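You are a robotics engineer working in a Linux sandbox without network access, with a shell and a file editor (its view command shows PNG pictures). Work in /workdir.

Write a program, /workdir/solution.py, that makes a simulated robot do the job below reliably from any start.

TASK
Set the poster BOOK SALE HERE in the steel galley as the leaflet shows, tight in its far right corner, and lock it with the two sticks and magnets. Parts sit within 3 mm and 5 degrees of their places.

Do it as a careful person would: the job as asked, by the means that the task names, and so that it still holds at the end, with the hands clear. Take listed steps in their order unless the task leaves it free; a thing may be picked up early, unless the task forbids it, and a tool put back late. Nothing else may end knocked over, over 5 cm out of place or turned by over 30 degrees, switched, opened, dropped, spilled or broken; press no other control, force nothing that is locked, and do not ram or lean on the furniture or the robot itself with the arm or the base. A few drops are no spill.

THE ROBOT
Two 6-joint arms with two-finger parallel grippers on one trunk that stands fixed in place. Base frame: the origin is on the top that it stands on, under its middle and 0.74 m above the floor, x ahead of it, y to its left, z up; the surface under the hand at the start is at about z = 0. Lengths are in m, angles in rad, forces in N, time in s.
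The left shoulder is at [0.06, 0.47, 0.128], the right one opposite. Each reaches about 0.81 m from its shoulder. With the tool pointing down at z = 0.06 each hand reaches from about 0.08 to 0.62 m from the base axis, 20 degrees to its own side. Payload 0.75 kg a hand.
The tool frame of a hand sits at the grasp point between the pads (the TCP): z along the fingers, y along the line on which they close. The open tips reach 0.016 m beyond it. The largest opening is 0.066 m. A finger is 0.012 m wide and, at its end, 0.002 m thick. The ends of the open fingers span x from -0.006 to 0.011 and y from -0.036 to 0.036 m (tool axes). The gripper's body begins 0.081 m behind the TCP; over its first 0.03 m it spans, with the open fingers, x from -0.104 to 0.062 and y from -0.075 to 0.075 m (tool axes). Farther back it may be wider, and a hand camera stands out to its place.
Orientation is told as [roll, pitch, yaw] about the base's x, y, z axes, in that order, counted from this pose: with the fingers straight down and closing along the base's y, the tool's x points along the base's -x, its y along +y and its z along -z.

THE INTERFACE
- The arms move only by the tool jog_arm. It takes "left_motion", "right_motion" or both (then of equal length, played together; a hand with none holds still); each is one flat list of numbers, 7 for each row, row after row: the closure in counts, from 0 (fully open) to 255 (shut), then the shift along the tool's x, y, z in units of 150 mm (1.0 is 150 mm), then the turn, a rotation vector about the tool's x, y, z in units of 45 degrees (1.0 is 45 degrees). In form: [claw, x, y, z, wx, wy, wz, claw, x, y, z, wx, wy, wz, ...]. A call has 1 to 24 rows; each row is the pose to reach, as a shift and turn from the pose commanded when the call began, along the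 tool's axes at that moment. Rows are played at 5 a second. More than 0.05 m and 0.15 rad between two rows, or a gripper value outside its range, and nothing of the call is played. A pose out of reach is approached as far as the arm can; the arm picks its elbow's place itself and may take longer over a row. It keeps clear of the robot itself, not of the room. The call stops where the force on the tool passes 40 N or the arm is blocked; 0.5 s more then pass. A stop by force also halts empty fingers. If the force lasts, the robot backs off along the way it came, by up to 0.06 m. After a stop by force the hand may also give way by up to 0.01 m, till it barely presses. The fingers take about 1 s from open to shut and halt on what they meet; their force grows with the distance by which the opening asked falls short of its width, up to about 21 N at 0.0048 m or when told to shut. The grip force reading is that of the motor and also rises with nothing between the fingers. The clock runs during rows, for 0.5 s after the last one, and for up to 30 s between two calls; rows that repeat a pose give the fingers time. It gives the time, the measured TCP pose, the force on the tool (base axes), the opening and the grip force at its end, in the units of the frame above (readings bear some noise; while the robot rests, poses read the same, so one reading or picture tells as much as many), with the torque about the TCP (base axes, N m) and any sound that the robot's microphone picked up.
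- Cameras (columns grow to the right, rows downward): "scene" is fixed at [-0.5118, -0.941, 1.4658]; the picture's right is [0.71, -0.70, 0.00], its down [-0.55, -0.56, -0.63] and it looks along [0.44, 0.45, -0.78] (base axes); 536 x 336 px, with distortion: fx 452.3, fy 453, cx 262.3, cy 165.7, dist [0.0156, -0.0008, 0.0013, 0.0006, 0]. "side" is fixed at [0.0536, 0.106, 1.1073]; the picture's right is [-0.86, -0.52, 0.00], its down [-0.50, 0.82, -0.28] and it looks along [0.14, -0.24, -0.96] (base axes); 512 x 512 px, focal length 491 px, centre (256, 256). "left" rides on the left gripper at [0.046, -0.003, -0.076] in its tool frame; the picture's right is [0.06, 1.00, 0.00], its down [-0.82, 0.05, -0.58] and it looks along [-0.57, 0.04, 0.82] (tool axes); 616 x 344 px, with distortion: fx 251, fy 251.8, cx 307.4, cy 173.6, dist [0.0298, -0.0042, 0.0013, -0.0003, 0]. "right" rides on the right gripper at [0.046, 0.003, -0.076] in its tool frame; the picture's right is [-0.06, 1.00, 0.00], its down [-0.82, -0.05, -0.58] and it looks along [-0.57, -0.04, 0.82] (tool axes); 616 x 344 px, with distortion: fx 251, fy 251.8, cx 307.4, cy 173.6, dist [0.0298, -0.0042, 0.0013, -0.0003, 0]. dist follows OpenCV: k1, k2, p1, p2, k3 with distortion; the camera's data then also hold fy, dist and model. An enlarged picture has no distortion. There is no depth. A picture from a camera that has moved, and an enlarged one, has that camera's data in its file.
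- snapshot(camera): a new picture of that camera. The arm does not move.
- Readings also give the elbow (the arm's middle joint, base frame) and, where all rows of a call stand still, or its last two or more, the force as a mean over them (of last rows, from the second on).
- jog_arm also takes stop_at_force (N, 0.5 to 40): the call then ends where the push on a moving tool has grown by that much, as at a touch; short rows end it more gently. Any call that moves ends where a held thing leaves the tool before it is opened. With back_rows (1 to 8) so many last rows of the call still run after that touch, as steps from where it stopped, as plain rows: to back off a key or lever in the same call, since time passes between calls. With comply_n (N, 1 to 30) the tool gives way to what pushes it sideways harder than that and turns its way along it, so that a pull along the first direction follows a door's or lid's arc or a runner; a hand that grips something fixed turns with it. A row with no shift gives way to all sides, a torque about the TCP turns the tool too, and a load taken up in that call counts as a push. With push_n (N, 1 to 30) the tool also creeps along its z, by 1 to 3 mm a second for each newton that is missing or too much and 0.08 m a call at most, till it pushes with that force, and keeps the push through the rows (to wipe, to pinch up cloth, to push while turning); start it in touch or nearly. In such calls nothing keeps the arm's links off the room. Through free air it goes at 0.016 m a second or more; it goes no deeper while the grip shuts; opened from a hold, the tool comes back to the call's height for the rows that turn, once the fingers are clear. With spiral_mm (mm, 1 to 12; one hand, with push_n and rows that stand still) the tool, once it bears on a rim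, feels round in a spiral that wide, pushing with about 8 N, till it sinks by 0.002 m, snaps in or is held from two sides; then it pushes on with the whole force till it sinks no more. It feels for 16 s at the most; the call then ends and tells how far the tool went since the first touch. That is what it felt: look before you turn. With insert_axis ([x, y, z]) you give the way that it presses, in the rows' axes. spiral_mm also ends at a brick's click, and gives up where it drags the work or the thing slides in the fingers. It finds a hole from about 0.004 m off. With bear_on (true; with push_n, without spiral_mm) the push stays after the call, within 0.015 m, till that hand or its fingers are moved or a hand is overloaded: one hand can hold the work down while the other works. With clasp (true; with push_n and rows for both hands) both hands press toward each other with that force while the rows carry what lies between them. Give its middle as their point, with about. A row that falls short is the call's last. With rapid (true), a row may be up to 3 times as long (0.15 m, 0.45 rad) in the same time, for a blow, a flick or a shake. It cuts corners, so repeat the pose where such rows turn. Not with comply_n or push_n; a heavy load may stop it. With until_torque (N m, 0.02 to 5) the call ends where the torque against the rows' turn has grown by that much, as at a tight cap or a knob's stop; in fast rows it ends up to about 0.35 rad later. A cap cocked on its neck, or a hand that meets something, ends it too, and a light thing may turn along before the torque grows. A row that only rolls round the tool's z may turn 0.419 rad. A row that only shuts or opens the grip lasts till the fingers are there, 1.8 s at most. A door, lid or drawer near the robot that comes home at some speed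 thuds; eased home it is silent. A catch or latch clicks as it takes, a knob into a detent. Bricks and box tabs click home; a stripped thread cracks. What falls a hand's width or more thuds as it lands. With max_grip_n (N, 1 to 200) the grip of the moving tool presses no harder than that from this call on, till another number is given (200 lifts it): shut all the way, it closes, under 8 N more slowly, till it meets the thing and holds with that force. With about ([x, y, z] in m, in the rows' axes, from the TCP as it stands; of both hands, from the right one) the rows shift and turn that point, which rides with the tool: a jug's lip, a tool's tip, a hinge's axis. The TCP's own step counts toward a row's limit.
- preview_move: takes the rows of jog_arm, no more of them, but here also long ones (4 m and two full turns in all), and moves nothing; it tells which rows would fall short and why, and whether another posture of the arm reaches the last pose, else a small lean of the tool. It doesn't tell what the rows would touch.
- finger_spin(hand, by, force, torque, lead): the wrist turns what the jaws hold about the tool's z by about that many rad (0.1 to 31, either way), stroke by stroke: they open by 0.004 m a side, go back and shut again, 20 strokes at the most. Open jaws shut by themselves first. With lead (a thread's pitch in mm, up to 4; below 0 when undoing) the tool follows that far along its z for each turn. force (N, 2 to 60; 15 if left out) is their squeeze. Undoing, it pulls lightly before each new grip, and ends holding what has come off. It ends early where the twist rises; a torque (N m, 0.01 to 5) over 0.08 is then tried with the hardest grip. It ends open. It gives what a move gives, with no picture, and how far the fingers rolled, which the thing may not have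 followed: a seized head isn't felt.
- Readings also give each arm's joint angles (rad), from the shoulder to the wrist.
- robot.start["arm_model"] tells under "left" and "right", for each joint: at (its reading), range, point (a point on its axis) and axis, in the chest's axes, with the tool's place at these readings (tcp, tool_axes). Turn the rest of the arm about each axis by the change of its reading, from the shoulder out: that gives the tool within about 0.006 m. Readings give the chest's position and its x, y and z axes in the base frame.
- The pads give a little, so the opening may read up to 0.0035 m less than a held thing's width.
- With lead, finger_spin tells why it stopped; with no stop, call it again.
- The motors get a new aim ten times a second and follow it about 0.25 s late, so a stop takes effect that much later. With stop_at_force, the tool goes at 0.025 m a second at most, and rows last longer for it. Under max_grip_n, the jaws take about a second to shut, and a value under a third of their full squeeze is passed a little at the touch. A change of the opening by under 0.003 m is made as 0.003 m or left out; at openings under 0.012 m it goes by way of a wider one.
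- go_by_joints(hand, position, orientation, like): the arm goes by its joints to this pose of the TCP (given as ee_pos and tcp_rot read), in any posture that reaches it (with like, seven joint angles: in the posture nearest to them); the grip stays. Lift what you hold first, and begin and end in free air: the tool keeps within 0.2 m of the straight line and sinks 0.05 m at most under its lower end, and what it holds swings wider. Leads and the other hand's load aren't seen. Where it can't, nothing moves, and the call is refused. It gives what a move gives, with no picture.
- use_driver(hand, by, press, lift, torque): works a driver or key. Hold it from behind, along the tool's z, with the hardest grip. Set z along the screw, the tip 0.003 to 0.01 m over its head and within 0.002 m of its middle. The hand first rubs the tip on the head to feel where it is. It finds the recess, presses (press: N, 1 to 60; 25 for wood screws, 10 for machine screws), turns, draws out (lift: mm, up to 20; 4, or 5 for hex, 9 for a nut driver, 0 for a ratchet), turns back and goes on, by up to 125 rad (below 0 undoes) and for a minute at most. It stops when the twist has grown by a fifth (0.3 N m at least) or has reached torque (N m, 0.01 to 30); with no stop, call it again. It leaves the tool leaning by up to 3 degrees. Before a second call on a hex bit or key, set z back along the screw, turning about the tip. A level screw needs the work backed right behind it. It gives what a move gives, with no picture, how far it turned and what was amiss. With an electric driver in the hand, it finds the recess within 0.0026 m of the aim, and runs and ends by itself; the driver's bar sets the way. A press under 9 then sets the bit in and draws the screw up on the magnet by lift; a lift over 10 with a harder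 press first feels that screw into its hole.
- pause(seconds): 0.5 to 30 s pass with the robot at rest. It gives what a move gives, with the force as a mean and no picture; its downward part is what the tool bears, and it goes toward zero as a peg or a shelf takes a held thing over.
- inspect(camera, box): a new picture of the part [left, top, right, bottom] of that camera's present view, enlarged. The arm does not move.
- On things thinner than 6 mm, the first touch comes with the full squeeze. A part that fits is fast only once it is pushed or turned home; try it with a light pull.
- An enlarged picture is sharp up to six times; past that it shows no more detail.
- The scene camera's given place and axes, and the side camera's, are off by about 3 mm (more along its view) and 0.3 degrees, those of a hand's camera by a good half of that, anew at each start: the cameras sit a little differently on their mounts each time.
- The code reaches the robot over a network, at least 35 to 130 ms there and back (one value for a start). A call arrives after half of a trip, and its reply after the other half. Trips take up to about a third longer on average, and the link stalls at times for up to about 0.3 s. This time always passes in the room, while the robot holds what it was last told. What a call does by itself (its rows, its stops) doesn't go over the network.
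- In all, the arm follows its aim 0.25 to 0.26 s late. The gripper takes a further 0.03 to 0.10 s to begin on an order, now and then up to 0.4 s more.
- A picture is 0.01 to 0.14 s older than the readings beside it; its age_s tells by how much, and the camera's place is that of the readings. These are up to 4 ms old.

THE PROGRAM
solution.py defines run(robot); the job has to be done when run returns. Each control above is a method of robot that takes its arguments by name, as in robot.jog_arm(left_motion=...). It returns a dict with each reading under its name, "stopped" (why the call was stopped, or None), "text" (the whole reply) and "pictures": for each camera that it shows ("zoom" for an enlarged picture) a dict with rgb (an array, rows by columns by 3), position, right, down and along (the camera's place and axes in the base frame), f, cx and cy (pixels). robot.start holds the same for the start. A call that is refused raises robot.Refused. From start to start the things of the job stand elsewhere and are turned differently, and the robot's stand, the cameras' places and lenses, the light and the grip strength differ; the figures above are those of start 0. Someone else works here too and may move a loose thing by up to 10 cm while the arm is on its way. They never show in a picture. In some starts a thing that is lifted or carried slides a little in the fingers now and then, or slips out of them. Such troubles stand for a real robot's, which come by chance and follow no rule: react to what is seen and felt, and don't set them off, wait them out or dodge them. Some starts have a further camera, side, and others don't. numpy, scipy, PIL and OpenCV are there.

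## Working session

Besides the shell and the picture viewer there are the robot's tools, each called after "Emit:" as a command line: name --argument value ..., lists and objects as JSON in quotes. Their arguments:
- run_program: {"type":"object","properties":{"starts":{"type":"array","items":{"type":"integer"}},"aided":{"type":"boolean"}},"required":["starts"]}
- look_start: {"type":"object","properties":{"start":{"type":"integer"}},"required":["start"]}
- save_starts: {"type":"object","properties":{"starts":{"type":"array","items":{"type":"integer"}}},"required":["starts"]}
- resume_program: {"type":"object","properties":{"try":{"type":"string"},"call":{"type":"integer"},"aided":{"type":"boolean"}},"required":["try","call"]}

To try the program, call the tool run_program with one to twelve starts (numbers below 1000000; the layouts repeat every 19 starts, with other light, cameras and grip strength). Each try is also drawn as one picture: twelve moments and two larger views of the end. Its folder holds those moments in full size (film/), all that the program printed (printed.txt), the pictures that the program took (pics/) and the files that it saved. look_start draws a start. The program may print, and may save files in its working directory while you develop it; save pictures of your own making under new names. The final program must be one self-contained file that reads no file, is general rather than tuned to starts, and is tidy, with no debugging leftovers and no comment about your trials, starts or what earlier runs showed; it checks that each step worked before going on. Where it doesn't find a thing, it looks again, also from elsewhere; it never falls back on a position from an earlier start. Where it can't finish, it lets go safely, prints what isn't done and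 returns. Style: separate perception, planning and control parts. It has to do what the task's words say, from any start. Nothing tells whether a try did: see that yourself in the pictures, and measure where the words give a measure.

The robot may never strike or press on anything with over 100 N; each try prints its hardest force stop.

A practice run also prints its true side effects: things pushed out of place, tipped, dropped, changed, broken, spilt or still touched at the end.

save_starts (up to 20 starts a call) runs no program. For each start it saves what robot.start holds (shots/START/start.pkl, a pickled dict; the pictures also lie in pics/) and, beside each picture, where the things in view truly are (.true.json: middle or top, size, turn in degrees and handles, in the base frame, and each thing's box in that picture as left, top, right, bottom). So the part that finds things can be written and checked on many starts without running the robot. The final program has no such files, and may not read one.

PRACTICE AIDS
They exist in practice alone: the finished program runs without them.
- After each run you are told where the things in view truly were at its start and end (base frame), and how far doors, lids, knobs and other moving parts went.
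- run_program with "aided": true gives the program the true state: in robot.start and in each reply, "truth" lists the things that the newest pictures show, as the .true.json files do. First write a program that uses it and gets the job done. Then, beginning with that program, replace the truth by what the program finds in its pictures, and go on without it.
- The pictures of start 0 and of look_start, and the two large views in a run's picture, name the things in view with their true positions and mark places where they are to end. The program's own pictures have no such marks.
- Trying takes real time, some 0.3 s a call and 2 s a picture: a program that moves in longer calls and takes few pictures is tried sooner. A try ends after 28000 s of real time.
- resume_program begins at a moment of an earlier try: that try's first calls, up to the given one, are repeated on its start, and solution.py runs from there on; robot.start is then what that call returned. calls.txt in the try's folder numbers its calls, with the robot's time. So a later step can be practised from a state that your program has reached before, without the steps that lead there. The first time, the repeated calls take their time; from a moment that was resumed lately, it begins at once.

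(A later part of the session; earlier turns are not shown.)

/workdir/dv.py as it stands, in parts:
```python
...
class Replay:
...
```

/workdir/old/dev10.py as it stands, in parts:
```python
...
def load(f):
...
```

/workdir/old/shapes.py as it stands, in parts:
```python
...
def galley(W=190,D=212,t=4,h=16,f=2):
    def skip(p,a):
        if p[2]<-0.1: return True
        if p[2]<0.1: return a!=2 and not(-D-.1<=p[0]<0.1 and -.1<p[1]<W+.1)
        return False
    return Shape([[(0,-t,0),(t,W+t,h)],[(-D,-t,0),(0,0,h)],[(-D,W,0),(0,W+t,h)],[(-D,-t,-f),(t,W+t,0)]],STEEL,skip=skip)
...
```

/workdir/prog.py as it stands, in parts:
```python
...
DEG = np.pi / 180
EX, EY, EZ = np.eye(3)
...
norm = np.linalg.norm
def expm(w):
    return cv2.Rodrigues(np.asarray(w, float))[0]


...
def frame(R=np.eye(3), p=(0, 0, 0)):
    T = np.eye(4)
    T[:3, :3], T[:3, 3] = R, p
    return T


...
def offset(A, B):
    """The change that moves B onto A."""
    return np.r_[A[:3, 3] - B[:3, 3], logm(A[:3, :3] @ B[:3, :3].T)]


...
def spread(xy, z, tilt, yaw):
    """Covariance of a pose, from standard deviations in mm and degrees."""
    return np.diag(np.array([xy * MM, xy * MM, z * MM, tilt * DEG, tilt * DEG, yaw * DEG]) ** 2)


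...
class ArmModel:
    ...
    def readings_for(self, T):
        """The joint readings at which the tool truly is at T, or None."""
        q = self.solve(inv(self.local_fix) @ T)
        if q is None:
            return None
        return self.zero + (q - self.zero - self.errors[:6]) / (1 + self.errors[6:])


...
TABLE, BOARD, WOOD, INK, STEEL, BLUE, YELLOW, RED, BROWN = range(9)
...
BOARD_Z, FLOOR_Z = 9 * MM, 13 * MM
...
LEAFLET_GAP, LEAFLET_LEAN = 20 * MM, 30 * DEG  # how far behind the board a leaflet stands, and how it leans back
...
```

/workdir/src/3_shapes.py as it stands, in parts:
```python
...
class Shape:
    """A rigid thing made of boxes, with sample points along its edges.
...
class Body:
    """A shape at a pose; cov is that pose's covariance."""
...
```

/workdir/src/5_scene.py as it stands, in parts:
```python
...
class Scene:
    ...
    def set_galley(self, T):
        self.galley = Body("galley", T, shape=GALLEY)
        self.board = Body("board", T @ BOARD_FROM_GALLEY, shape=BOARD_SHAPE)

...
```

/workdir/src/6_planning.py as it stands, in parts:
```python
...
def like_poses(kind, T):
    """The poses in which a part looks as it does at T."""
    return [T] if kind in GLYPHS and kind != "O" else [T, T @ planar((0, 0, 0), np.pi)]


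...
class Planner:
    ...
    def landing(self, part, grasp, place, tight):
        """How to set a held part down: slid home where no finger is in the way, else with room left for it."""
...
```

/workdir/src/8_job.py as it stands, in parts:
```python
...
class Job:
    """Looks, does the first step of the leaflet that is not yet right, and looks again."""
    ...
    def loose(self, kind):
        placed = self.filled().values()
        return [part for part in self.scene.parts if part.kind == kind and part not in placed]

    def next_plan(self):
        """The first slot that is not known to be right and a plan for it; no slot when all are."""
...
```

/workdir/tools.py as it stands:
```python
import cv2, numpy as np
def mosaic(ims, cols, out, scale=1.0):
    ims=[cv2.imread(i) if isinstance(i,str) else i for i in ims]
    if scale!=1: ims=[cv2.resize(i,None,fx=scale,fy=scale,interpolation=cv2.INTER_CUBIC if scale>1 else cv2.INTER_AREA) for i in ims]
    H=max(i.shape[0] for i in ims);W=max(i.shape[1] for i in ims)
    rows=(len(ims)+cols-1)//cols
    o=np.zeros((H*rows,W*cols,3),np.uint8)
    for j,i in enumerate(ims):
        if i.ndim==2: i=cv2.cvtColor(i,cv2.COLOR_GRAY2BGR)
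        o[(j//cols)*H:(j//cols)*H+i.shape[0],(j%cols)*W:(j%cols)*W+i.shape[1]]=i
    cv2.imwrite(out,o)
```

```bash
cd /workdir && cat dbg/full.py && cat dbg/rec.py && cat dv.py && cat t2.py t3.py && cat build.py && cat see.py lg.sh
```

```text
LOOKS=open('looks.pkl','wb') if LOG else None
def desc(p): return '%s(%s y%.0f t%.0f s%.2f b%.1f)'%(p.kind,' '.join('%.0f'%v for v in p.centre*1e3),yaw_of(p.T)/DEG,tilt_of(p.T)/DEG,p.score,p.belief)
def pack(p): return (p.kind,p.T,p.cov,p.belief,p.score,p.sharpest)
_look=Job.look
def look(s,arm):
    sc=s.scene; before=list(sc.parts); t=_time.process_time()
    state=dict(pic=REC.npic,hand=arm.hand,parts=[pack(p) for p in sc.parts],galley=sc.galley.T,board=sc.board.T,leaflet=[(l.T,l.shape.boxes[0]) for l in sc.leaflet],load=s.load and pack(s.load),errors=arm.model.errors,mount=arm.model.mount,read_mount=arm.model.read_mount,gap=arm.gap)
    if LOOKS: _pk.dump(state,LOOKS); LOOKS.flush()
    L=s.load and s.load.T
    _look(s,arm)
    F=arm.model.local_fix; tip=apply(arm.pose,FINGERTIP)
    say('  look',arm.hand[0],'fix',(apply(F,tip)-tip)*1e3,'%.1f'%(norm(logm(F[:3,:3]))/DEG),'cpu %.1f'%(_time.process_time()-t),
        ('load %s %s s%.2f'%(offset(s.load.T,L)[:3]*1e3,offset(s.load.T,L)[3:]/DEG,s.load.score)) if s.load else '',
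        *['GONE '+desc(p) for p in before if p not in sc.parts],*['NEW '+desc(p) for p in sc.parts if p not in before],
        '|',*['%s %.1f %.1f %.1f s%.2f;'%(k.kind[:4],*misfit(sc,k,p)[:2]*1e3,misfit(sc,k,p)[5]/DEG,p.score) for k,p in list(s.filled().items())[-3:]])
Job.look=look
_np=Job.next_plan
def next_plan(s):
    t=_time.process_time(); slot,p=_np(s); t='cpu %.1f'%(_time.process_time()-t)
    if p is None: say('plan',slot and slot.name,None)
    elif type(p) is Look: say('plan',slot.name,'LOOK',p.arm.hand,'cost %.1f'%p.cost)
    elif isinstance(p,Push): say('plan',slot.name,'PUSH',p.arm.hand,'cost %.1f'%p.cost,p.direction,'gap %.0f lean %.0f'%(p.gap*1e3,np.arccos(-p.start[2,2])/DEG),[k.kind for k in p.parts],t)
    else: say('plan',slot.name,'FETCH' if p.tight else 'RELAY',p.arm.hand,'cost %.1f'%p.cost,desc(p.part),'w %.0f gap %.0f lean %.0f'%(p.grasp.width*1e3,p.gap*1e3,np.arcsin(-p.grasp.T[2,0])/DEG),t)
    return slot,p
Job.next_plan=next_plan
_survey=Job.survey
def survey(s):
    _survey(s); say('galley',s.scene.galley.centre*1e3,*[desc(p) for p in s.scene.parts])
Job.survey=survey
_rec=Job.recover
def recover(s):
    say('RECOVER',repr(getattr(s,'why',None))); _rec(s)
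Job.recover=recover
_step=Job.step
def step(s):
    try: return _step(s)
    except Interrupted as e: s.why=str(e)[:200]; raise
Job.step=step
_grip=Arm.grip
def grip(s,gap):
    _grip(s,gap); say('   grip %.0f -> %.1f'%(gap*1e3,s.gap*1e3))
Arm.grip=grip
import os as _os, pickle as _pk, time as _time, traceback as _tb
np.set_printoptions(precision=1, suppress=True, linewidth=200)
class Recorder:
    def __init__(s, robot):
        s.r=robot; s.Refused=robot.Refused; s.start=robot.start; s.f=open('calls.pkl','wb'); s.n=0; s.npic=0; s.t=0
        _pk.dump({k:v for k,v in robot.start.items() if k!='pictures'}|{'pictures':{c:{k:v for k,v in p.items() if k!='rgb'} for c,p in robot.start['pictures'].items()}},s.f)
    def __getattr__(s, name):
        def call(**kw):
            s.n+=1
            try: r=getattr(s.r,name)(**kw)
            except s.Refused as e:
                _pk.dump((name,kw,str(e)),s.f); raise
            s.t=r.get('t',s.t)
            c={k:v for k,v in r.items() if k!='pictures'}
            c['pictures']={cam:{k:v for k,v in p.items() if k!='rgb'}|{'sum':int(p['rgb'].sum())} for cam,p in (r.get('pictures') or {}).items()}
            s.npic+=len(c['pictures'])
            _pk.dump((name,kw,c),s.f); s.f.flush()
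            return r
        return call
REC=None
LOG=open('log.txt','w') if 'runs' in _os.getcwd() else None
def say(*a):
    print(f'[{REC.n} p{REC.npic} t{REC.t:.0f}]' if REC else '',*a,file=LOG,flush=True)
_run=run
def run(robot):
    global REC
    REC=Recorder(robot); t0=_time.time()
    try: _run(REC)
    except Exception: _tb.print_exc(); print(_tb.format_exc()[-900:])
    print('wall %.0f cpu %.0f calls %d pics %d'%(_time.time()-t0,_time.process_time(),REC.n,REC.npic))
_follow=Arm.follow
def follow(s,poses,gap=None,force=None,pace=0.042):
    d=offset(poses[-1],s.pose)
    _follow(s,poses,gap,force,pace)
    say('   follow',s.hand[0],d[:3]*1e3,'to',apply(poses[-1],FINGERTIP)*1e3,'miss',s.miss(poses[-1])*1e3,'rot %.1f'%(norm(offset(poses[-1],s.pose)[3:])/DEG),'F' if force is not None else '','gap %.1f'%(s.gap*1e3))
Arm.follow=follow
import os
os.environ['OPENBLAS_NUM_THREADS']='1'
import subprocess,pickle,json,time,sys
subprocess.run(['python','/workdir/build.py'])
from prog import *
import prog
from tools import mosaic
np.set_printoptions(precision=2,suppress=True,linewidth=170)
def truth(s): return json.load(open(f'/workdir/shots/{s%19}/pics/000_side.true.json'))['things']
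def kind_of(n):
    return n.split()[1].upper() if 'block' in n else 'strip' if 'strip' in n else 'side stick' if 'side' in n else 'foot stick' if 'foot' in n else 'magnet' if 'magnet' in n else None
def draw(view,bodies,others=(),scale=2,tint=True):
    im=cv2.resize(np.clip(view.rgb[:,:,::-1]*1.25,0,255).astype(np.uint8),None,fx=scale,fy=scale,interpolation=cv2.INTER_CUBIC)
    if tint: im[cv2.resize(view.free,None,fx=scale,fy=scale,interpolation=cv2.INTER_NEAREST)==0,0]=90
    if not bodies: return im
    e=expected_edges(view,bodies,list(others))
    if len(e.owner):
        d,w,t=match_edges(view,e,3)
        hit=(np.minimum(w*2,1)*np.exp(-0.5*d**2)).max(1)
        for u,h in zip(e.pixels,hit): cv2.circle(im,tuple(((u+.5)*scale*8-4).astype(int).tolist()),int(5+1.5*scale),(0,255,0) if h>.5 else (0,0,255),-1,cv2.LINE_AA,3)
    for b in bodies:
        if b.kind in SHAPES: cv2.putText(im,b.kind[:5],tuple((view.project(b.centre)*scale+[8,-8]).astype(int).tolist()),0,0.25*scale+.1,(255,255,255),1)
    return im
import glob
def load_calls(d):
    f=open(d+'/calls.pkl','rb'); start=pickle.load(f); calls=[]
    while True:
        try: calls.append(pickle.load(f))
        except EOFError: break
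    files=sorted(glob.glob(d+'/pics/*.png'))
    files=[x for x in files if x.endswith(('_left.png','_right.png'))]
    n=sum(len(c[2]['pictures']) for c in calls if isinstance(c[2],dict))
    files=files[len(files)-n:] if len(files)>=n else files
    i=0
    for c in calls:
        if isinstance(c[2],dict):
            for p in c[2]['pictures'].values(): p['file']=files[i] if i<len(files) else None; i+=1
    return start,calls
def with_rgb(p):
    p=dict(p); p['rgb']=cv2.imread(p['file'])[:,:,::-1].copy(); assert int(p['rgb'].sum())==p['sum']; return p
class End(BaseException): pass
class Replay:
    class Refused(Exception): pass
    def __init__(s,d,until=10**9,strict=True): s.start,s.calls=load_calls(d); s.n=0; s.until=until; s.npic=0; s.t=0; s.strict=strict
    def __getattr__(s,name):
        def call(**kw):
            while not s.strict and s.n<len(s.calls) and name=='snapshot' and s.calls[s.n][0]!=name: s.n+=1
            if s.n>=min(s.until,len(s.calls)): raise End()
            if s.calls[s.n][0]!=name:
                if s.strict: print('diverged at',s.n); raise End()
                return s.last
            n,k,r=s.calls[s.n]; s.n+=1
            if isinstance(r,str): raise s.Refused(r)
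            r=dict(r); r['pictures']={c:with_rgb(p) for c,p in r['pictures'].items()}; s.npic+=len(r['pictures'])
            if name!='snapshot': s.last=r; s.t=r['t']
            return r
        return call
def compare(scene,s,verbose=False):
    T=[t for t in truth(s) if kind_of(t['name'])]; used=[]; errs=[]; out=[]
    for t in T:
        k=kind_of(t['name']); c=[p for p in scene.parts if p.kind==k and norm(p.centre-t['centre'])<0.03]
        if not c: out.append(f"MISSING {k} {t['centre']} tilt {t['tilt']}"); continue
        p=min(c,key=lambda p:norm(p.centre-t['centre'])); used.append(p); per=360 if k in GLYPHS and k!='O' else 180
        dy=(yaw_of(p.T)/DEG-t['yaw']+per/2)%per-per/2; e=(p.centre-t['centre'])*1e3; errs.append(np.r_[e,dy if abs(dy)<90 else 0])
        if verbose or norm(e)>9 or abs(dy)>6 or abs(tilt_of(p.T)/DEG-t['tilt'])>4: out.append(f"{k} e={e.round(1)} dyaw={dy:.0f} tilt {tilt_of(p.T)/DEG:.0f}/{t['tilt']} sc {p.score:.2f}")
    errs=np.array(errs)
    print(s,'mean',errs.mean(0),'sd',errs.std(0),'extra',[(p.kind,(p.centre*1e3).round().astype(int).tolist(),round(tilt_of(p.T)/DEG)) for p in scene.parts if p not in used]); 
    for o in out: print('    ',o)
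def load_looks(d):
    start,calls=load_calls(d); pics=[p for c in calls if isinstance(c[2],dict) for p in c[2]['pictures'].values()]
    f=open(d+'/looks.pkl','rb'); L={}
    while True:
        try: l=pickle.load(f)
        except EOFError: break
        if l['pic']<len(pics): l['picture']=pics[l['pic']]; l['start']=start; L[l['pic']+1]=l
    return L
def unpack(t):
    b=Body(t[0],t[1],t[2]); b.belief=t[3]; b.score=t[4]; b.sharpest=t[5] if len(t)>5 else 1; return b
def restore(l):
    sc=Scene(); sc.set_galley(l['galley']); sc.board.T=l['board']; sc.parts=[unpack(t) for t in l['parts']]
    sc.leaflet=[Body('leaflet',T,shape=Shape(TABLE,[b/MM])) for T,b in l['leaflet']]
    m=ArmModel(l['hand'],l['start']); m.errors=l['errors']; m.mount=l['mount']; m.read_mount=l['read_mount']
    pic=with_rgb(l['picture']); q=m.solve(camera_pose(pic)@inv(m.read_mount))
    return sc,Shot(pic,m,q,l['gap']),l['load'] and unpack(l['load'])
def redo(l):
    sc,shot,load=restore(l); v=shot.view(); tool=shot.model.true_pose(shot.q); extra=[]
    if load: 
        free=v.free.copy(); sc.measure_load(v,tool,load)
    sc.observe(v)
    if load: v.free=free; extra=[Body(load.kind,v.T@inv(shot.model.mount)@load.T)]
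    return sc,v,extra
def desc(p): return '%s(%s y%.0f t%.0f s%.2f b%.1f)'%(p.kind,' '.join('%.0f'%v for v in p.centre*1e3),yaw_of(p.T)/DEG,tilt_of(p.T)/DEG,p.score,p.belief)
def occ(sc): return ' '.join('%s %.1f %.1f %.1f s%.2f;'%(k.kind[:4],*misfit(sc,k,p)[:2]*1e3,misfit(sc,k,p)[5]/DEG,p.score) for k,p in occupants(sc,leaflet_steps()).items())
from dv import *
for d in sys.argv[1:]:
    s=int(d.split('start')[1]); rb=Replay(d,strict=False); job=Job(rb); t=time.time()
    shots=[]; o=Arm.shoot
    def shoot(self): shots.append(o(self)); return shots[-1]
    Arm.shoot=shoot
    for a in job.arms: a.take_command()
    job.survey(); Arm.shoot=o
    sc=job.scene
    print('galley',sc.galley.centre*1e3,round(yaw_of(sc.galley.T)/DEG,2),'board',(inv(sc.galley.T)@sc.board.T)[:2,3]*1e3,[l.shape.boxes[0,:,1] for l in sc.leaflet],'t %.1f'%(time.time()-t))
    for a in job.arms: print(a.model.errors[:6]/DEG,a.model.errors[6:]*100,(a.model.mount-a.model.read_mount)[:3,3]*1e3)
    compare(sc,s)
    pickle.dump((shots,sc.galley.T,sc.board.T,[(p.kind,p.T) for p in sc.parts]),open(f'tmp/shots{s}.pkl','wb'))
# dry planning on true layouts
from dv import *
def true_scene(s):
    sc=Scene(); T=truth(s); 
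    ys=[t['centre'][1] for t in T]
    cy=CY[s%19]; sc.set_galley(planar((0.439,cy,FLOOR_Z),0))
    slope=sc.board.T@frame(expm(LEAFLET_LEAN*EY),(0.15+LEAFLET_GAP,0,-BOARD_Z)); sc.leaflet=[Body('leaflet',slope,shape=Shape(TABLE,[((0,-420,0),(250,30,310))]))]
    return sc
for s in map(int,sys.argv[1:]):
    shots,GT,BT,parts=pickle.load(open(f'tmp/shots{s}.pkl','rb'))
    rb=Replay(f'runs/008_start{s}'); job=Job(rb); sc=job.scene; sc.set_galley(GT); sc.board.T=BT; sc.parts=[Body(k,T,spread(1,1,1,1)) for k,T in parts]
    slope=sc.board.T@frame(expm(LEAFLET_LEAN*EY),(0.15+LEAFLET_GAP,0,-BOARD_Z)); sc.leaflet=[Body('leaflet',slope,shape=Shape(TABLE,[((0,-420,0),(250,30,310))]))]
    for it in range(60):
        t=time.time(); slot,p=job.next_plan(); t=time.time()-t
        if slot is None: break
        if p is None: print(slot.name,'NONE'); sc_part=job.loose(slot.kind)[0]; sc_part.T=sc.galley.T@slot.T; continue
        p.arm.q=p.arm.model.readings_for(p.hover)
        if isinstance(p,Push):
            print('      push',p.arm.hand,'%.1f'%p.cost,p.direction.round(),'gap %.0f lean %.0f'%(p.gap*1e3,np.arccos(-p.start[2,2])/DEG),'%.1fs'%t)
            for k,q in p.parts.items(): q.T=min(like_poses(k.kind,sc.galley.T@k.T),key=lambda T:norm(offset(T,q.T)))
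        else:
            L=job.planner.landing(p.part,p.grasp,p.place,p.tight)
            print(slot.kind,'fetch' if p.tight else 'RELAY',p.arm.hand,'%.1f'%p.cost,(p.part.centre*1e3).round(),'w %.0f gap %.0f lean %.0f standoff %.0f lc %.1f'%(p.grasp.width*1e3,p.gap*1e3,np.arcsin(-p.grasp.T[2,0])/DEG,norm(L.rest[:3,3]-p.place[:3,3])*1e3,L.cost),'%.1fs'%t,end='' if p.tight and slot.kind!='magnet' else '\n')
            p.part.T=L.rest
import glob,sys,os
src=''.join(open(f).read() for f in sorted(glob.glob('/workdir/src/[0-9]*.py')))
open('/workdir/prog.py','w').write(src)
if len(sys.argv)>1:
    if sys.argv[1]=='final': open('/workdir/solution.py','w').write(src)
    else: open('/workdir/solution.py','w').write(src+'\n\n'+''.join(open('/workdir/dbg/'+a+'.py').read() for a in sys.argv[1:]))
# see.py rundir n[:x0,y0,x1,y1] ...   env RAW=1 adds the raw crop, S=scale, C=cols
from dv import *
L=load_looks(glob.glob('runs/'+sys.argv[1])[0]); ims=[]; S=float(os.environ.get('S',1.5))
for a in sys.argv[2:]:
    n,*c=a.split(':'); sc,v,extra=redo(L[int(n)]); print(n,occ(sc))
    sc_=int(np.ceil(S)); 
    for bodies in ([[]] if os.environ.get('RAW') else [])+([] if os.environ.get('RAW')=='only' else [[sc.galley,sc.board]+[p for p in sc.parts if v.share_seen(p)>0.05]+extra]):
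        im=draw(v,bodies,[sc.chocks()],sc_,tint=not c)
        if c: x0,y0,x1,y1=[int(u)*sc_ for u in c[0].split(',')]; im=im[y0:y1,x0:x1]
        im=cv2.resize(im,None,fx=S/sc_,fy=S/sc_,interpolation=cv2.INTER_AREA); cv2.putText(im,n,(4,16),0,.6,(255,255,0),2); ims.append(im)
mosaic(ims,int(os.environ.get('C',2)),'tmp/a.png')
#!/bin/bash
# lg.sh run from to : condensed log
grep -v "follow\|grip" runs/$1/log.txt | sed 's/ cpu [0-9.]*//; s/ t[0-9]*\]/]/; s/letter //; s/  */ /g' | awk -v a=$2 -v b=$3 '{n=substr($2,2)+0; if(n>=a&&n<=b)print}' | cut -c1-${4:-230}
```

```bash
cd /workdir && cat > t3.py <<'E'
# dry planning on surveyed layouts
from dv import *
for s in map(int,sys.argv[1:]):
    shots,GT,BT,parts=pickle.load(open(f'tmp/shots{s}.pkl','rb'))
    rb=Replay(glob.glob(f'runs/*_start{s}/calls.pkl')[-1][:-10]); job=Job(rb); sc=job.scene; sc.set_galley(GT); sc.board.T=BT; sc.parts=[Body(k,T,spread(1,1,1,1)) for k,T in parts]
    slope=sc.board.T@frame(expm(LEAFLET_LEAN*EY),(0.15+LEAFLET_GAP,0,-BOARD_Z)); sc.leaflet=[Body('leaflet',slope,shape=Shape(TABLE,[((0,-420,0),(250,30,310))]))]
    for it in range(90):
        t=time.time(); slot,p=job.next_plan(); t=time.time()-t
        if slot is None: break
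        if p is None: print(slot.name,'NONE'); sc_part=job.loose(slot.kind)[0]; sc_part.T=sc.galley.T@slot.T; continue
        p.arm.q=p.arm.model.readings_for(p.hover)
        if type(p) is Look:
            print('look',slot.name,p.arm.hand,'%.1f'%p.cost)
            for q in sc.parts: q.cov=spread(1,1,1,1)
        elif isinstance(p,Push):
            print('      push',p.arm.hand,'%.1f'%p.cost,p.direction.round(),'gap %.0f lean %.0f'%(p.gap*1e3,np.arccos(-p.start[2,2])/DEG),'%.1fs'%t)
            for k,q in p.parts.items(): q.T=min(like_poses(k.kind,sc.galley.T@k.T),key=lambda T:norm(offset(T,q.T)))
        else:
            L=job.planner.landing(p.part,p.grasp,p.place,p.tight)
            print(slot.kind,'fetch' if p.tight else 'RELAY',p.arm.hand,'%.1f'%p.cost,(p.part.centre*1e3).round(),'w %.0f gap %.0f lean %.0f standoff %.0f lc %.1f'%(p.grasp.width*1e3,p.gap*1e3,np.arcsin(-p.grasp.T[2,0])/DEG,norm(L.rest[:3,3]-p.place[:3,3])*1e3,L.cost),'%.1fs'%t,end='' if p.tight and slot.kind!='magnet' else '\n')
            p.part.T=L.rest
E
ls tmp/shots*.pkl; timeout 500 python t3.py 0 2 2>&1 | cut -c1-200
```

```text
tmp/shots0.pkl
tmp/shots1.pkl
tmp/shots2.pkl
tmp/shots3.pkl
tmp/shots4.pkl
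B fetch right 0.8 [ 206. -517.   18.] w 42 gap 66 lean -0 standoff 10 lc 0.0 0.1s      push right 1.8 [ 1. -0.  0.] gap 0 lean 26 0.0s
O fetch right 0.8 [ 480. -434.   21.] w 42 gap 66 lean -0 standoff 10 lc 0.0 0.2s      push right 0.8 [ 1. -0.  0.] gap 16 lean 26 0.0s
O RELAY left 4.9 [159. 275.  11.] w 42 gap 66 lean -14 standoff 0 lc 0.0 0.8s
O fetch right 0.8 [280. -60.  24.] w 42 gap 66 lean -0 standoff 10 lc 0.0 0.1s      push right 0.8 [ 1. -0.  0.] gap 16 lean 26 0.0s
K fetch right 3.8 [249. 132.  21.] w 42 gap 63 lean -21 standoff 12 lc 0.0 0.1s      push right 0.8 [ 1. -0.  0.] gap 16 lean 26 0.0s
strip RELAY left 5.0 [444. 174.  17.] w 8 gap 32 lean 14 standoff 0 lc 0.0 0.5s
strip fetch right 0.8 [310. -30.  21.] w 8 gap 32 lean -0 standoff 16 lc 0.0 0.1s      push right 0.8 [ 1. -0.  0.] gap 60 lean 26 0.0s
S fetch right 0.8 [ 163. -233.   12.] w 42 gap 64 lean -0 standoff 10 lc 0.0 0.1s      push right 1.8 [ 1. -0.  0.] gap 0 lean 26 0.0s
A RELAY left 4.9 [392. 339.  18.] w 42 gap 66 lean -14 standoff 0 lc 0.0 0.7s
A fetch right 0.8 [280. -60.  24.] w 42 gap 66 lean -0 standoff 10 lc 0.0 0.1s      push right 0.8 [ 1. -0.  0.] gap 16 lean 26 0.0s
L fetch left 3.6 [311. 160.  20.] w 42 gap 58 lean -28 standoff 14 lc 0.0 0.1s      push right 0.2 [ 1. -0.  0.] gap 16 lean 26 0.0s
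E fetch right 0.8 [170.  29.  11.] w 42 gap 63 lean -0 standoff 10 lc 0.0 0.2s      push right 0.8 [ 1. -0.  0.] gap 16 lean 26 0.0s
strip fetch left 4.5 [488.  -2.  16.] w 8 gap 32 lean 21 standoff 19 lc 0.0 0.1s      push right 0.4 [ 1. -0.  0.] gap 60 lean 26 0.0s
H RELAY left 5.7 [492. 226.  20.] w 42 gap 66 lean -7 standoff 0 lc 0.0 0.9s
H fetch right 0.8 [280. -60.  24.] w 42 gap 66 lean -0 standoff 10 lc 0.0 0.1s      push right 1.8 [ 1. -0.  0.] gap 0 lean 26 0.0s
E fetch right 0.8 [ 373. -518.   17.] w 42 gap 66 lean -0 standoff 10 lc 0.0 0.2s      push right 0.8 [ 1. -0.  0.] gap 16 lean 26 0.0s
R fetch right 0.8 [ 230. -232.   21.] w 42 gap 63 lean -0 standoff 10 lc 0.0 0.1s      push right 0.8 [ 1. -0.  0.] gap 16 lean 26 0.0s
E fetch right 0.9 [ 222. -435.   20.] w 42 gap 66 lean -7 standoff 12 lc 0.0 0.2s      push right 0.8 [ 1. -0.  0.] gap 16 lean 26 0.0s
foot stick fetch right 0.8 [ 487. -260.   17.] w 20 gap 44 lean -0 standoff 16 lc 0.0 0.1s      push right 0.8 [ 1. -0.  0.] gap 60 lean 26 0.0s
side stick fetch right 0.8 [ 399. -298.   17.] w 20 gap 44 lean -0 standoff 16 lc 0.0 0.1s      push left 0.8 [-0. -1.  0.] gap 60 lean 26 0.1s
look letter 1 (B) of BOOK right 0.7
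magnet fetch right 0.8 [ 372. -438.   21.] w 8 gap 32 lean -0 standoff 0 lc 0.0 0.1s
magnet fetch left 2.5 [367. 275.  22.] w 8 gap 32 lean -21 standoff 0 lc 0.1 0.1s
look letter 1 (B) of BOOK right 0.7
B fetch right 1.4 [ 216. -276.   21.] w 42 gap 66 lean -21 standoff 12 lc 0.0 0.1s      push right 1.8 [1. 0. 0.] gap 0 lean 26 0.0s
O fetch left 1.3 [209. 417.  20.] w 42 gap 64 lean -14 standoff 12 lc 0.0 0.2s      push right 0.4 [1. 0. 0.] gap 16 lean 26 0.0s
O fetch right 5.0 [ 359. -210.   21.] w 42 gap 53 lean -21 standoff 12 lc 0.0 0.2s      push left 0.8 [1. 0. 0.] gap 16 lean 26 0.0s
K fetch left 0.9 [ 85. 212.  11.] w 42 gap 66 lean -7 standoff 12 lc 0.0 0.1s      push left 0.8 [1. 0. 0.] gap 16 lean 26 0.0s
strip fetch left 0.9 [377. 354.  17.] w 8 gap 32 lean 7 standoff 16 lc 0.0 0.1s      push left 0.8 [1. 0. 0.] gap 60 lean 26 0.0s
S fetch right 1.0 [ 275. -147.   21.] w 42 gap 66 lean -7 standoff 12 lc 0.0 0.1s      push left 1.5 [1. 0. 0.] gap 0 lean 26 0.1s
A fetch left 0.9 [504. 237.  21.] w 42 gap 66 lean -7 standoff 12 lc 0.0 0.1s      push left 0.8 [1. 0. 0.] gap 16 lean 26 0.0s
L fetch left 5.7 [512. 174.  20.] w 42 gap 66 lean -14 standoff 12 lc 0.0 0.9s      push left 0.8 [1. 0. 0.] gap 16 lean 26 0.0s
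E fetch left 0.8 [250. 203.  21.] w 42 gap 63 lean -0 standoff 10 lc 0.0 0.2s      push left 0.8 [1. 0. 0.] gap 16 lean 26 0.0s
strip fetch left 0.8 [433. 435.  17.] w 8 gap 26 lean -0 standoff 16 lc 0.0 0.1s      push left 0.8 [1. 0. 0.] gap 60 lean 26 0.0s
H fetch left 0.9 [318. 479.  22.] w 42 gap 66 lean -7 standoff 12 lc 0.0 0.1s      push right 1.8 [1. 0. 0.] gap 0 lean 26 0.1s
E fetch left 0.8 [160.  75.  11.] w 42 gap 66 lean -0 standoff 10 lc 0.0 0.2s      push right 0.2 [1. 0. 0.] gap 16 lean 26 0.0s
R fetch right 1.3 [ 195. -101.   18.] w 42 gap 66 lean 14 standoff 12 lc 0.0 0.1s      push left 0.8 [1. 0. 0.] gap 16 lean 26 0.0s
E fetch right 2.3 [ 466. -346.   21.] w 42 gap 66 lean -21 standoff 12 lc 0.0 0.1s      push left 0.2 [1. 0. 0.] gap 16 lean 26 0.0s
foot stick fetch right 0.9 [ 461. -129.   17.] w 20 gap 38 lean 7 standoff 16 lc 0.0 0.1s      push left 0.4 [1. 0. 0.] gap 60 lean 26 0.1s
side stick RELAY right 4.6 [ 406. -143.   17.] w 20 gap 44 lean -0 standoff 0 lc 0.0 0.5s
side stick fetch left 0.8 [160.   0.   8.] w 20 gap 44 lean -0 standoff 16 lc 0.0 0.1s      push left 0.8 [ 0. -1.  0.] gap 60 lean 26 0.1s
look letter 1 (B) of BOOK right 0.7
magnet fetch left 0.8 [447. 404.  23.] w 8 gap 32 lean -0 standoff 0 lc 0.0 0.1s
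magnet RELAY right 8.4 [ 377. -340.   22.] w 8 gap 32 lean -0 standoff 0 lc 0.0 0.4s
magnet fetch left 4.6 [250. -90.  23.] w 8 gap 32 lean -28 standoff 0 lc 0.5 0.1s
look letter 1 (B) of BOOK right 0.7
```

```bash
cd /workdir && python build.py rec full && python -c "import solution" && df -h /workdir | tail -1 && du -sh runs
```

```text
/dev/vda        252G  2.3G   79G   3% /
627M	runs
```

Emit:
run_program --starts '[0,2,3,4]'

```text
start 0: the program ran to its end; ended at 1187 s after 667 calls; force stops 0; side effects: none; picture: runs/011_start0/film.png
truly, at the start (base frame, m): letter b block middle [0.214, -0.514, 0.018], turned -48.0 degrees; letter o block middle [0.165, 0.277, 0.012], turned -160.0 degrees; letter o block middle [0.486, -0.431, 0.021], turned 97.0 degrees; letter k block middle [0.255, 0.134, 0.021], turned -93.0 degrees; thin spacing strip middle [0.492, 0.001, 0.017], turned -72.0 degrees; letter s block middle [0.17, -0.23, 0.012], turned 46.0 degrees; letter a block middle [0.397, 0.342, 0.019], turned -168.0 degrees; letter l block middle [0.316, 0.163, 0.021], turned -116.0 degrees; letter e block middle [0.176, 0.031, 0.012], turned -133.0 degrees; thin spacing strip middle [0.449, 0.177, 0.017], turned -172.0 degrees; letter h block middle [0.496, 0.228, 0.021], turned 149.0 degrees; letter e block middle [0.229, -0.432, 0.021], turned -124.0 degrees; letter r block middle [0.236, -0.23, 0.021], turned 49.0 degrees; letter e block middle [0.379, -0.514, 0.018], turned 84.0 degrees; long side stick middle [0.405, -0.295, 0.017], turned -90.0 degrees; short foot stick middle [0.492, -0.257, 0.017], turned -89.0 degrees
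truly, at the end (base frame, m): letter b block middle [0.419, -0.167, 0.025], turned -90.0 degrees; letter o block middle [0.419, -0.107, 0.025], turned 90.0 degrees; letter o block middle [0.419, -0.137, 0.025], turned 90.0 degrees; letter k block middle [0.419, -0.077, 0.025], turned -90.0 degrees; thin spacing strip middle [0.344, -0.122, 0.021], turned -90.0 degrees; letter s block middle [0.369, -0.167, 0.025], turned -90.0 degrees; letter a block middle [0.369, -0.137, 0.025], turned -90.0 degrees; letter l block middle [0.369, -0.107, 0.025], turned -90.0 degrees; letter e block middle [0.319, -0.137, 0.025], turned -90.0 degrees; thin spacing strip middle [0.394, -0.122, 0.021], turned -90.0 degrees; letter h block middle [0.319, -0.167, 0.025], turned -90.0 degrees; letter e block middle [0.319, -0.077, 0.025], turned -90.0 degrees; letter r block middle [0.319, -0.107, 0.025], turned -90.0 degrees; letter e block middle [0.369, -0.077, 0.025], turned -90.0 degrees; long side stick middle [0.37, -0.052, 0.021], turned 0.0 degrees; short foot stick middle [0.288, -0.123, 0.021], turned -90.0 degrees
The poster is set and locked.
wall 2870 cpu 77 calls 667 pics 160

start 2: the program ran to its end; ended at 741 s after 395 calls; force stops 0; side effects: none; picture: runs/011_start2/film.png
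truly, at the start (base frame, m): letter b block middle [0.215, -0.276, 0.021], turned 24.0 degrees; letter o block middle [0.217, 0.417, 0.021], turned -180.0 degrees; letter o block middle [0.358, -0.211, 0.021], turned 77.0 degrees; letter k block middle [0.089, 0.213, 0.012], turned 133.0 degrees; thin spacing strip middle [0.383, 0.352, 0.017], turned -160.0 degrees; letter s block middle [0.275, -0.147, 0.021], turned 30.0 degrees; letter a block middle [0.508, 0.233, 0.021], turned 87.0 degrees; letter l block middle [0.514, 0.17, 0.02], turned 123.0 degrees; letter e block middle [0.254, 0.203, 0.021], turned -113.0 degrees; thin spacing strip middle [0.44, 0.433, 0.017], turned 176.0 degrees; letter h block middle [0.325, 0.478, 0.021], turned 91.0 degrees; letter e block middle [0.163, 0.076, 0.012], turned -144.0 degrees; letter r block middle [0.195, -0.101, 0.017], turned 127.0 degrees; letter e block middle [0.463, -0.349, 0.021], turned 154.0 degrees; long side stick middle [0.405, -0.145, 0.017], turned -90.0 degrees; short foot stick middle [0.46, -0.131, 0.017], turned -111.0 degrees
truly, at the end (base frame, m): letter b block middle [0.419, -0.016, 0.025], turned -90.0 degrees; letter o block middle [0.419, 0.014, 0.025], turned -90.0 degrees; letter o block middle [0.419, 0.044, 0.025], turned 90.0 degrees; letter k block middle [0.419, 0.074, 0.025], turned -90.0 degrees; thin spacing strip middle [0.394, 0.029, 0.021], turned 90.0 degrees; letter s block middle [0.369, -0.016, 0.025], turned -90.0 degrees; letter a block middle [0.369, 0.014, 0.025], turned -90.0 degrees; letter l block middle [0.369, 0.044, 0.025], turned -90.0 degrees; letter e block middle [0.368, 0.074, 0.025], turned -90.0 degrees; thin spacing strip middle [0.344, 0.029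, 0.021], turned 90.0 degrees; letter h block middle [0.319, -0.016, 0.025], turned -90.0 degrees; letter e block middle [0.319, 0.014, 0.025], turned -90.0 degrees; letter r block middle [0.305, 0.044, 0.025], turned -90.0 degrees; letter e block middle [0.463, -0.349, 0.021], turned 154.0 degrees; long side stick middle [0.405, -0.145, 0.017], turned -90.0 degrees; short foot stick middle [0.46, -0.131, 0.017], turned -111.0 degrees
Stopped: no way was found to set the strip after BOOK. Not done: the strip after BOOK, letter 3 (R) of HERE, letter 4 (E) of HERE, the foot stick, the side stick, the foot magnet, the side magnet
wall 1786 cpu 58 calls 395 pics 99

start 3: the program ran to its end; ended at 1552 s after 745 calls; force stops 0; side effects: none; picture: runs/011_start3/film.png
truly, at the start (base frame, m): letter b block middle [0.218, -0.307, 0.021], turned 18.0 degrees; letter o block middle [0.217, 0.395, 0.017], turned 93.0 degrees; letter o block middle [0.312, -0.283, 0.021], turned 89.0 degrees; letter k block middle [0.146, -0.087, 0.012], turned 52.0 degrees; thin spacing strip middle [0.481, 0.02, 0.017], turned 79.0 degrees; letter s block middle [0.255, -0.254, 0.021], turned -90.0 degrees; letter a block middle [0.322, 0.347, 0.021], turned -167.0 degrees; letter l block middle [0.386, 0.342, 0.021], turned -170.0 degrees; letter e block middle [0.282, 0.113, 0.021], turned -21.0 degrees; thin spacing strip middle [0.505, 0.344, 0.017], turned -51.0 degrees; letter h block middle [0.5, 0.124, 0.021], turned 88.0 degrees; letter e block middle [0.127, -0.191, 0.012], turned 172.0 degrees; letter r block middle [0.218, -0.193, 0.021], turned 19.0 degrees; letter e block middle [0.346, -0.35, 0.021], turned -79.0 degrees; long side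 stick middle [0.385, -0.219, 0.017], turned -93.0 degrees; short foot stick middle [0.468, -0.334, 0.017], turned -101.0 degrees
truly, at the end (base frame, m): letter b block middle [0.419, -0.116, 0.025], turned -90.0 degrees; letter o block middle [0.419, -0.056, 0.025], turned -90.0 degrees; letter o block middle [0.419, -0.086, 0.025], turned 90.0 degrees; letter k block middle [0.419, -0.026, 0.025], turned -90.0 degrees; thin spacing strip middle [0.343, -0.071, 0.021], turned 90.0 degrees; letter s block middle [0.369, -0.116, 0.025], turned -90.0 degrees; letter a block middle [0.369, -0.086, 0.025], turned -90.0 degrees; letter l block middle [0.369, -0.055, 0.025], turned -90.0 degrees; letter e block middle [0.318, -0.026, 0.025], turned -90.0 degrees; thin spacing strip middle [0.394, -0.071, 0.021], turned -90.0 degrees; letter h block middle [0.318, -0.116, 0.025], turned -90.0 degrees; letter e block middle [0.369, -0.02, 0.025], turned -90.0 degrees; letter r block middle [0.318, -0.056, 0.025], turned -90.0 degrees; letter e block middle [0.318, -0.086, 0.025], turned -90.0 degrees; long side stick middle [0.37, 0.005, 0.021], turned 0.0 degrees; short foot stick middle [0.287, -0.072, 0.021], turned -89.0 degrees
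Setback: something is in the hand's way
Setback: something is in the hand's way
Setback: something is in the hand's way
Setback: something is in the hand's way
Setback: something is in the hand's way
Setback: something is in the hand's way
Setback: something is in the hand's way
Setback: something is in the hand's way
Setback: something is in the hand's way
Setback: something is in the hand's way
Stopped: no way was found to set the strip after BOOK. Not done: the strip after SALE, the side stick, the foot magnet, the side magnet
wall 3614 cpu 244 calls 745 pics 179

start 4: the program ran to its end; ended at 873 s after 477 calls; force stops 0; side effects: none; picture: runs/011_start4/film.png
truly, at the start (base frame, m): letter b block middle [0.26, -0.4, 0.021], turned 9.0 degrees; letter o block middle [0.171, 0.363, 0.012], turned -54.0 degrees; letter o block middle [0.333, -0.254, 0.021], turned -88.0 degrees; letter k block middle [0.248, 0.313, 0.021], turned 173.0 degrees; thin spacing strip middle [0.516, 0.235, 0.016], turned 131.0 degrees; letter s block middle [0.255, -0.254, 0.021], turned -90.0 degrees; letter a block middle [0.506, 0.104, 0.021], turned 120.0 degrees; letter l block middle [0.324, 0.302, 0.021], turned -153.0 degrees; letter e block middle [0.176, 0.006, 0.012], turned -16.0 degrees; thin spacing strip middle [0.468, 0.336, 0.017], turned -173.0 degrees; letter h block middle [0.317, 0.198, 0.021], turned 77.0 degrees; letter e block middle [0.165, -0.285, 0.012], turned -174.0 degrees; letter r block middle [0.213, -0.2, 0.021], turned -3.0 degrees; letter e block middle [0.308, -0.339, 0.021], turned -2.0 degrees; long side stick middle [0.405, -0.245, 0.017], turned -90.0 degrees; short foot stick middle [0.492, -0.276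, 0.017], turned 89.0 degrees
truly, at the end (base frame, m): letter b block middle [0.419, -0.116, 0.025], turned -90.0 degrees; letter o block middle [0.419, -0.056, 0.025], turned 90.0 degrees; letter o block middle [0.419, -0.086, 0.025], turned 90.0 degrees; letter k block middle [0.419, -0.026, 0.025], turned -90.0 degrees; thin spacing strip middle [0.394, -0.071, 0.021], turned 90.0 degrees; letter s block middle [0.369, -0.116, 0.025], turned -90.0 degrees; letter a block middle [0.369, -0.086, 0.025], turned -90.0 degrees; letter l block middle [0.369, -0.056, 0.025], turned -90.0 degrees; letter e block middle [0.369, -0.026, 0.025], turned -90.0 degrees; thin spacing strip middle [0.344, -0.071, 0.021], turned 90.0 degrees; letter h block middle [0.319, -0.116, 0.025], turned -90.0 degrees; letter e block middle [0.319, -0.086, 0.025], turned -90.0 degrees; letter r block middle [0.319, -0.056, 0.025], turned -90.0 degrees; letter e block middle [0.304, -0.026, 0.025], turned -90.0 degrees; long side stick middle [0.405, -0.245, 0.017], turned -90.0 degrees; short foot stick middle [0.492, -0.276, 0.017], turned 89.0 degrees
Stopped: no way was found to set the strip after SALE. Not done: the strip after SALE, letter 4 (E) of HERE, the foot stick, the side stick, the foot magnet, the side magnet
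wall 2116 cpu 61 calls 477 pics 118
```

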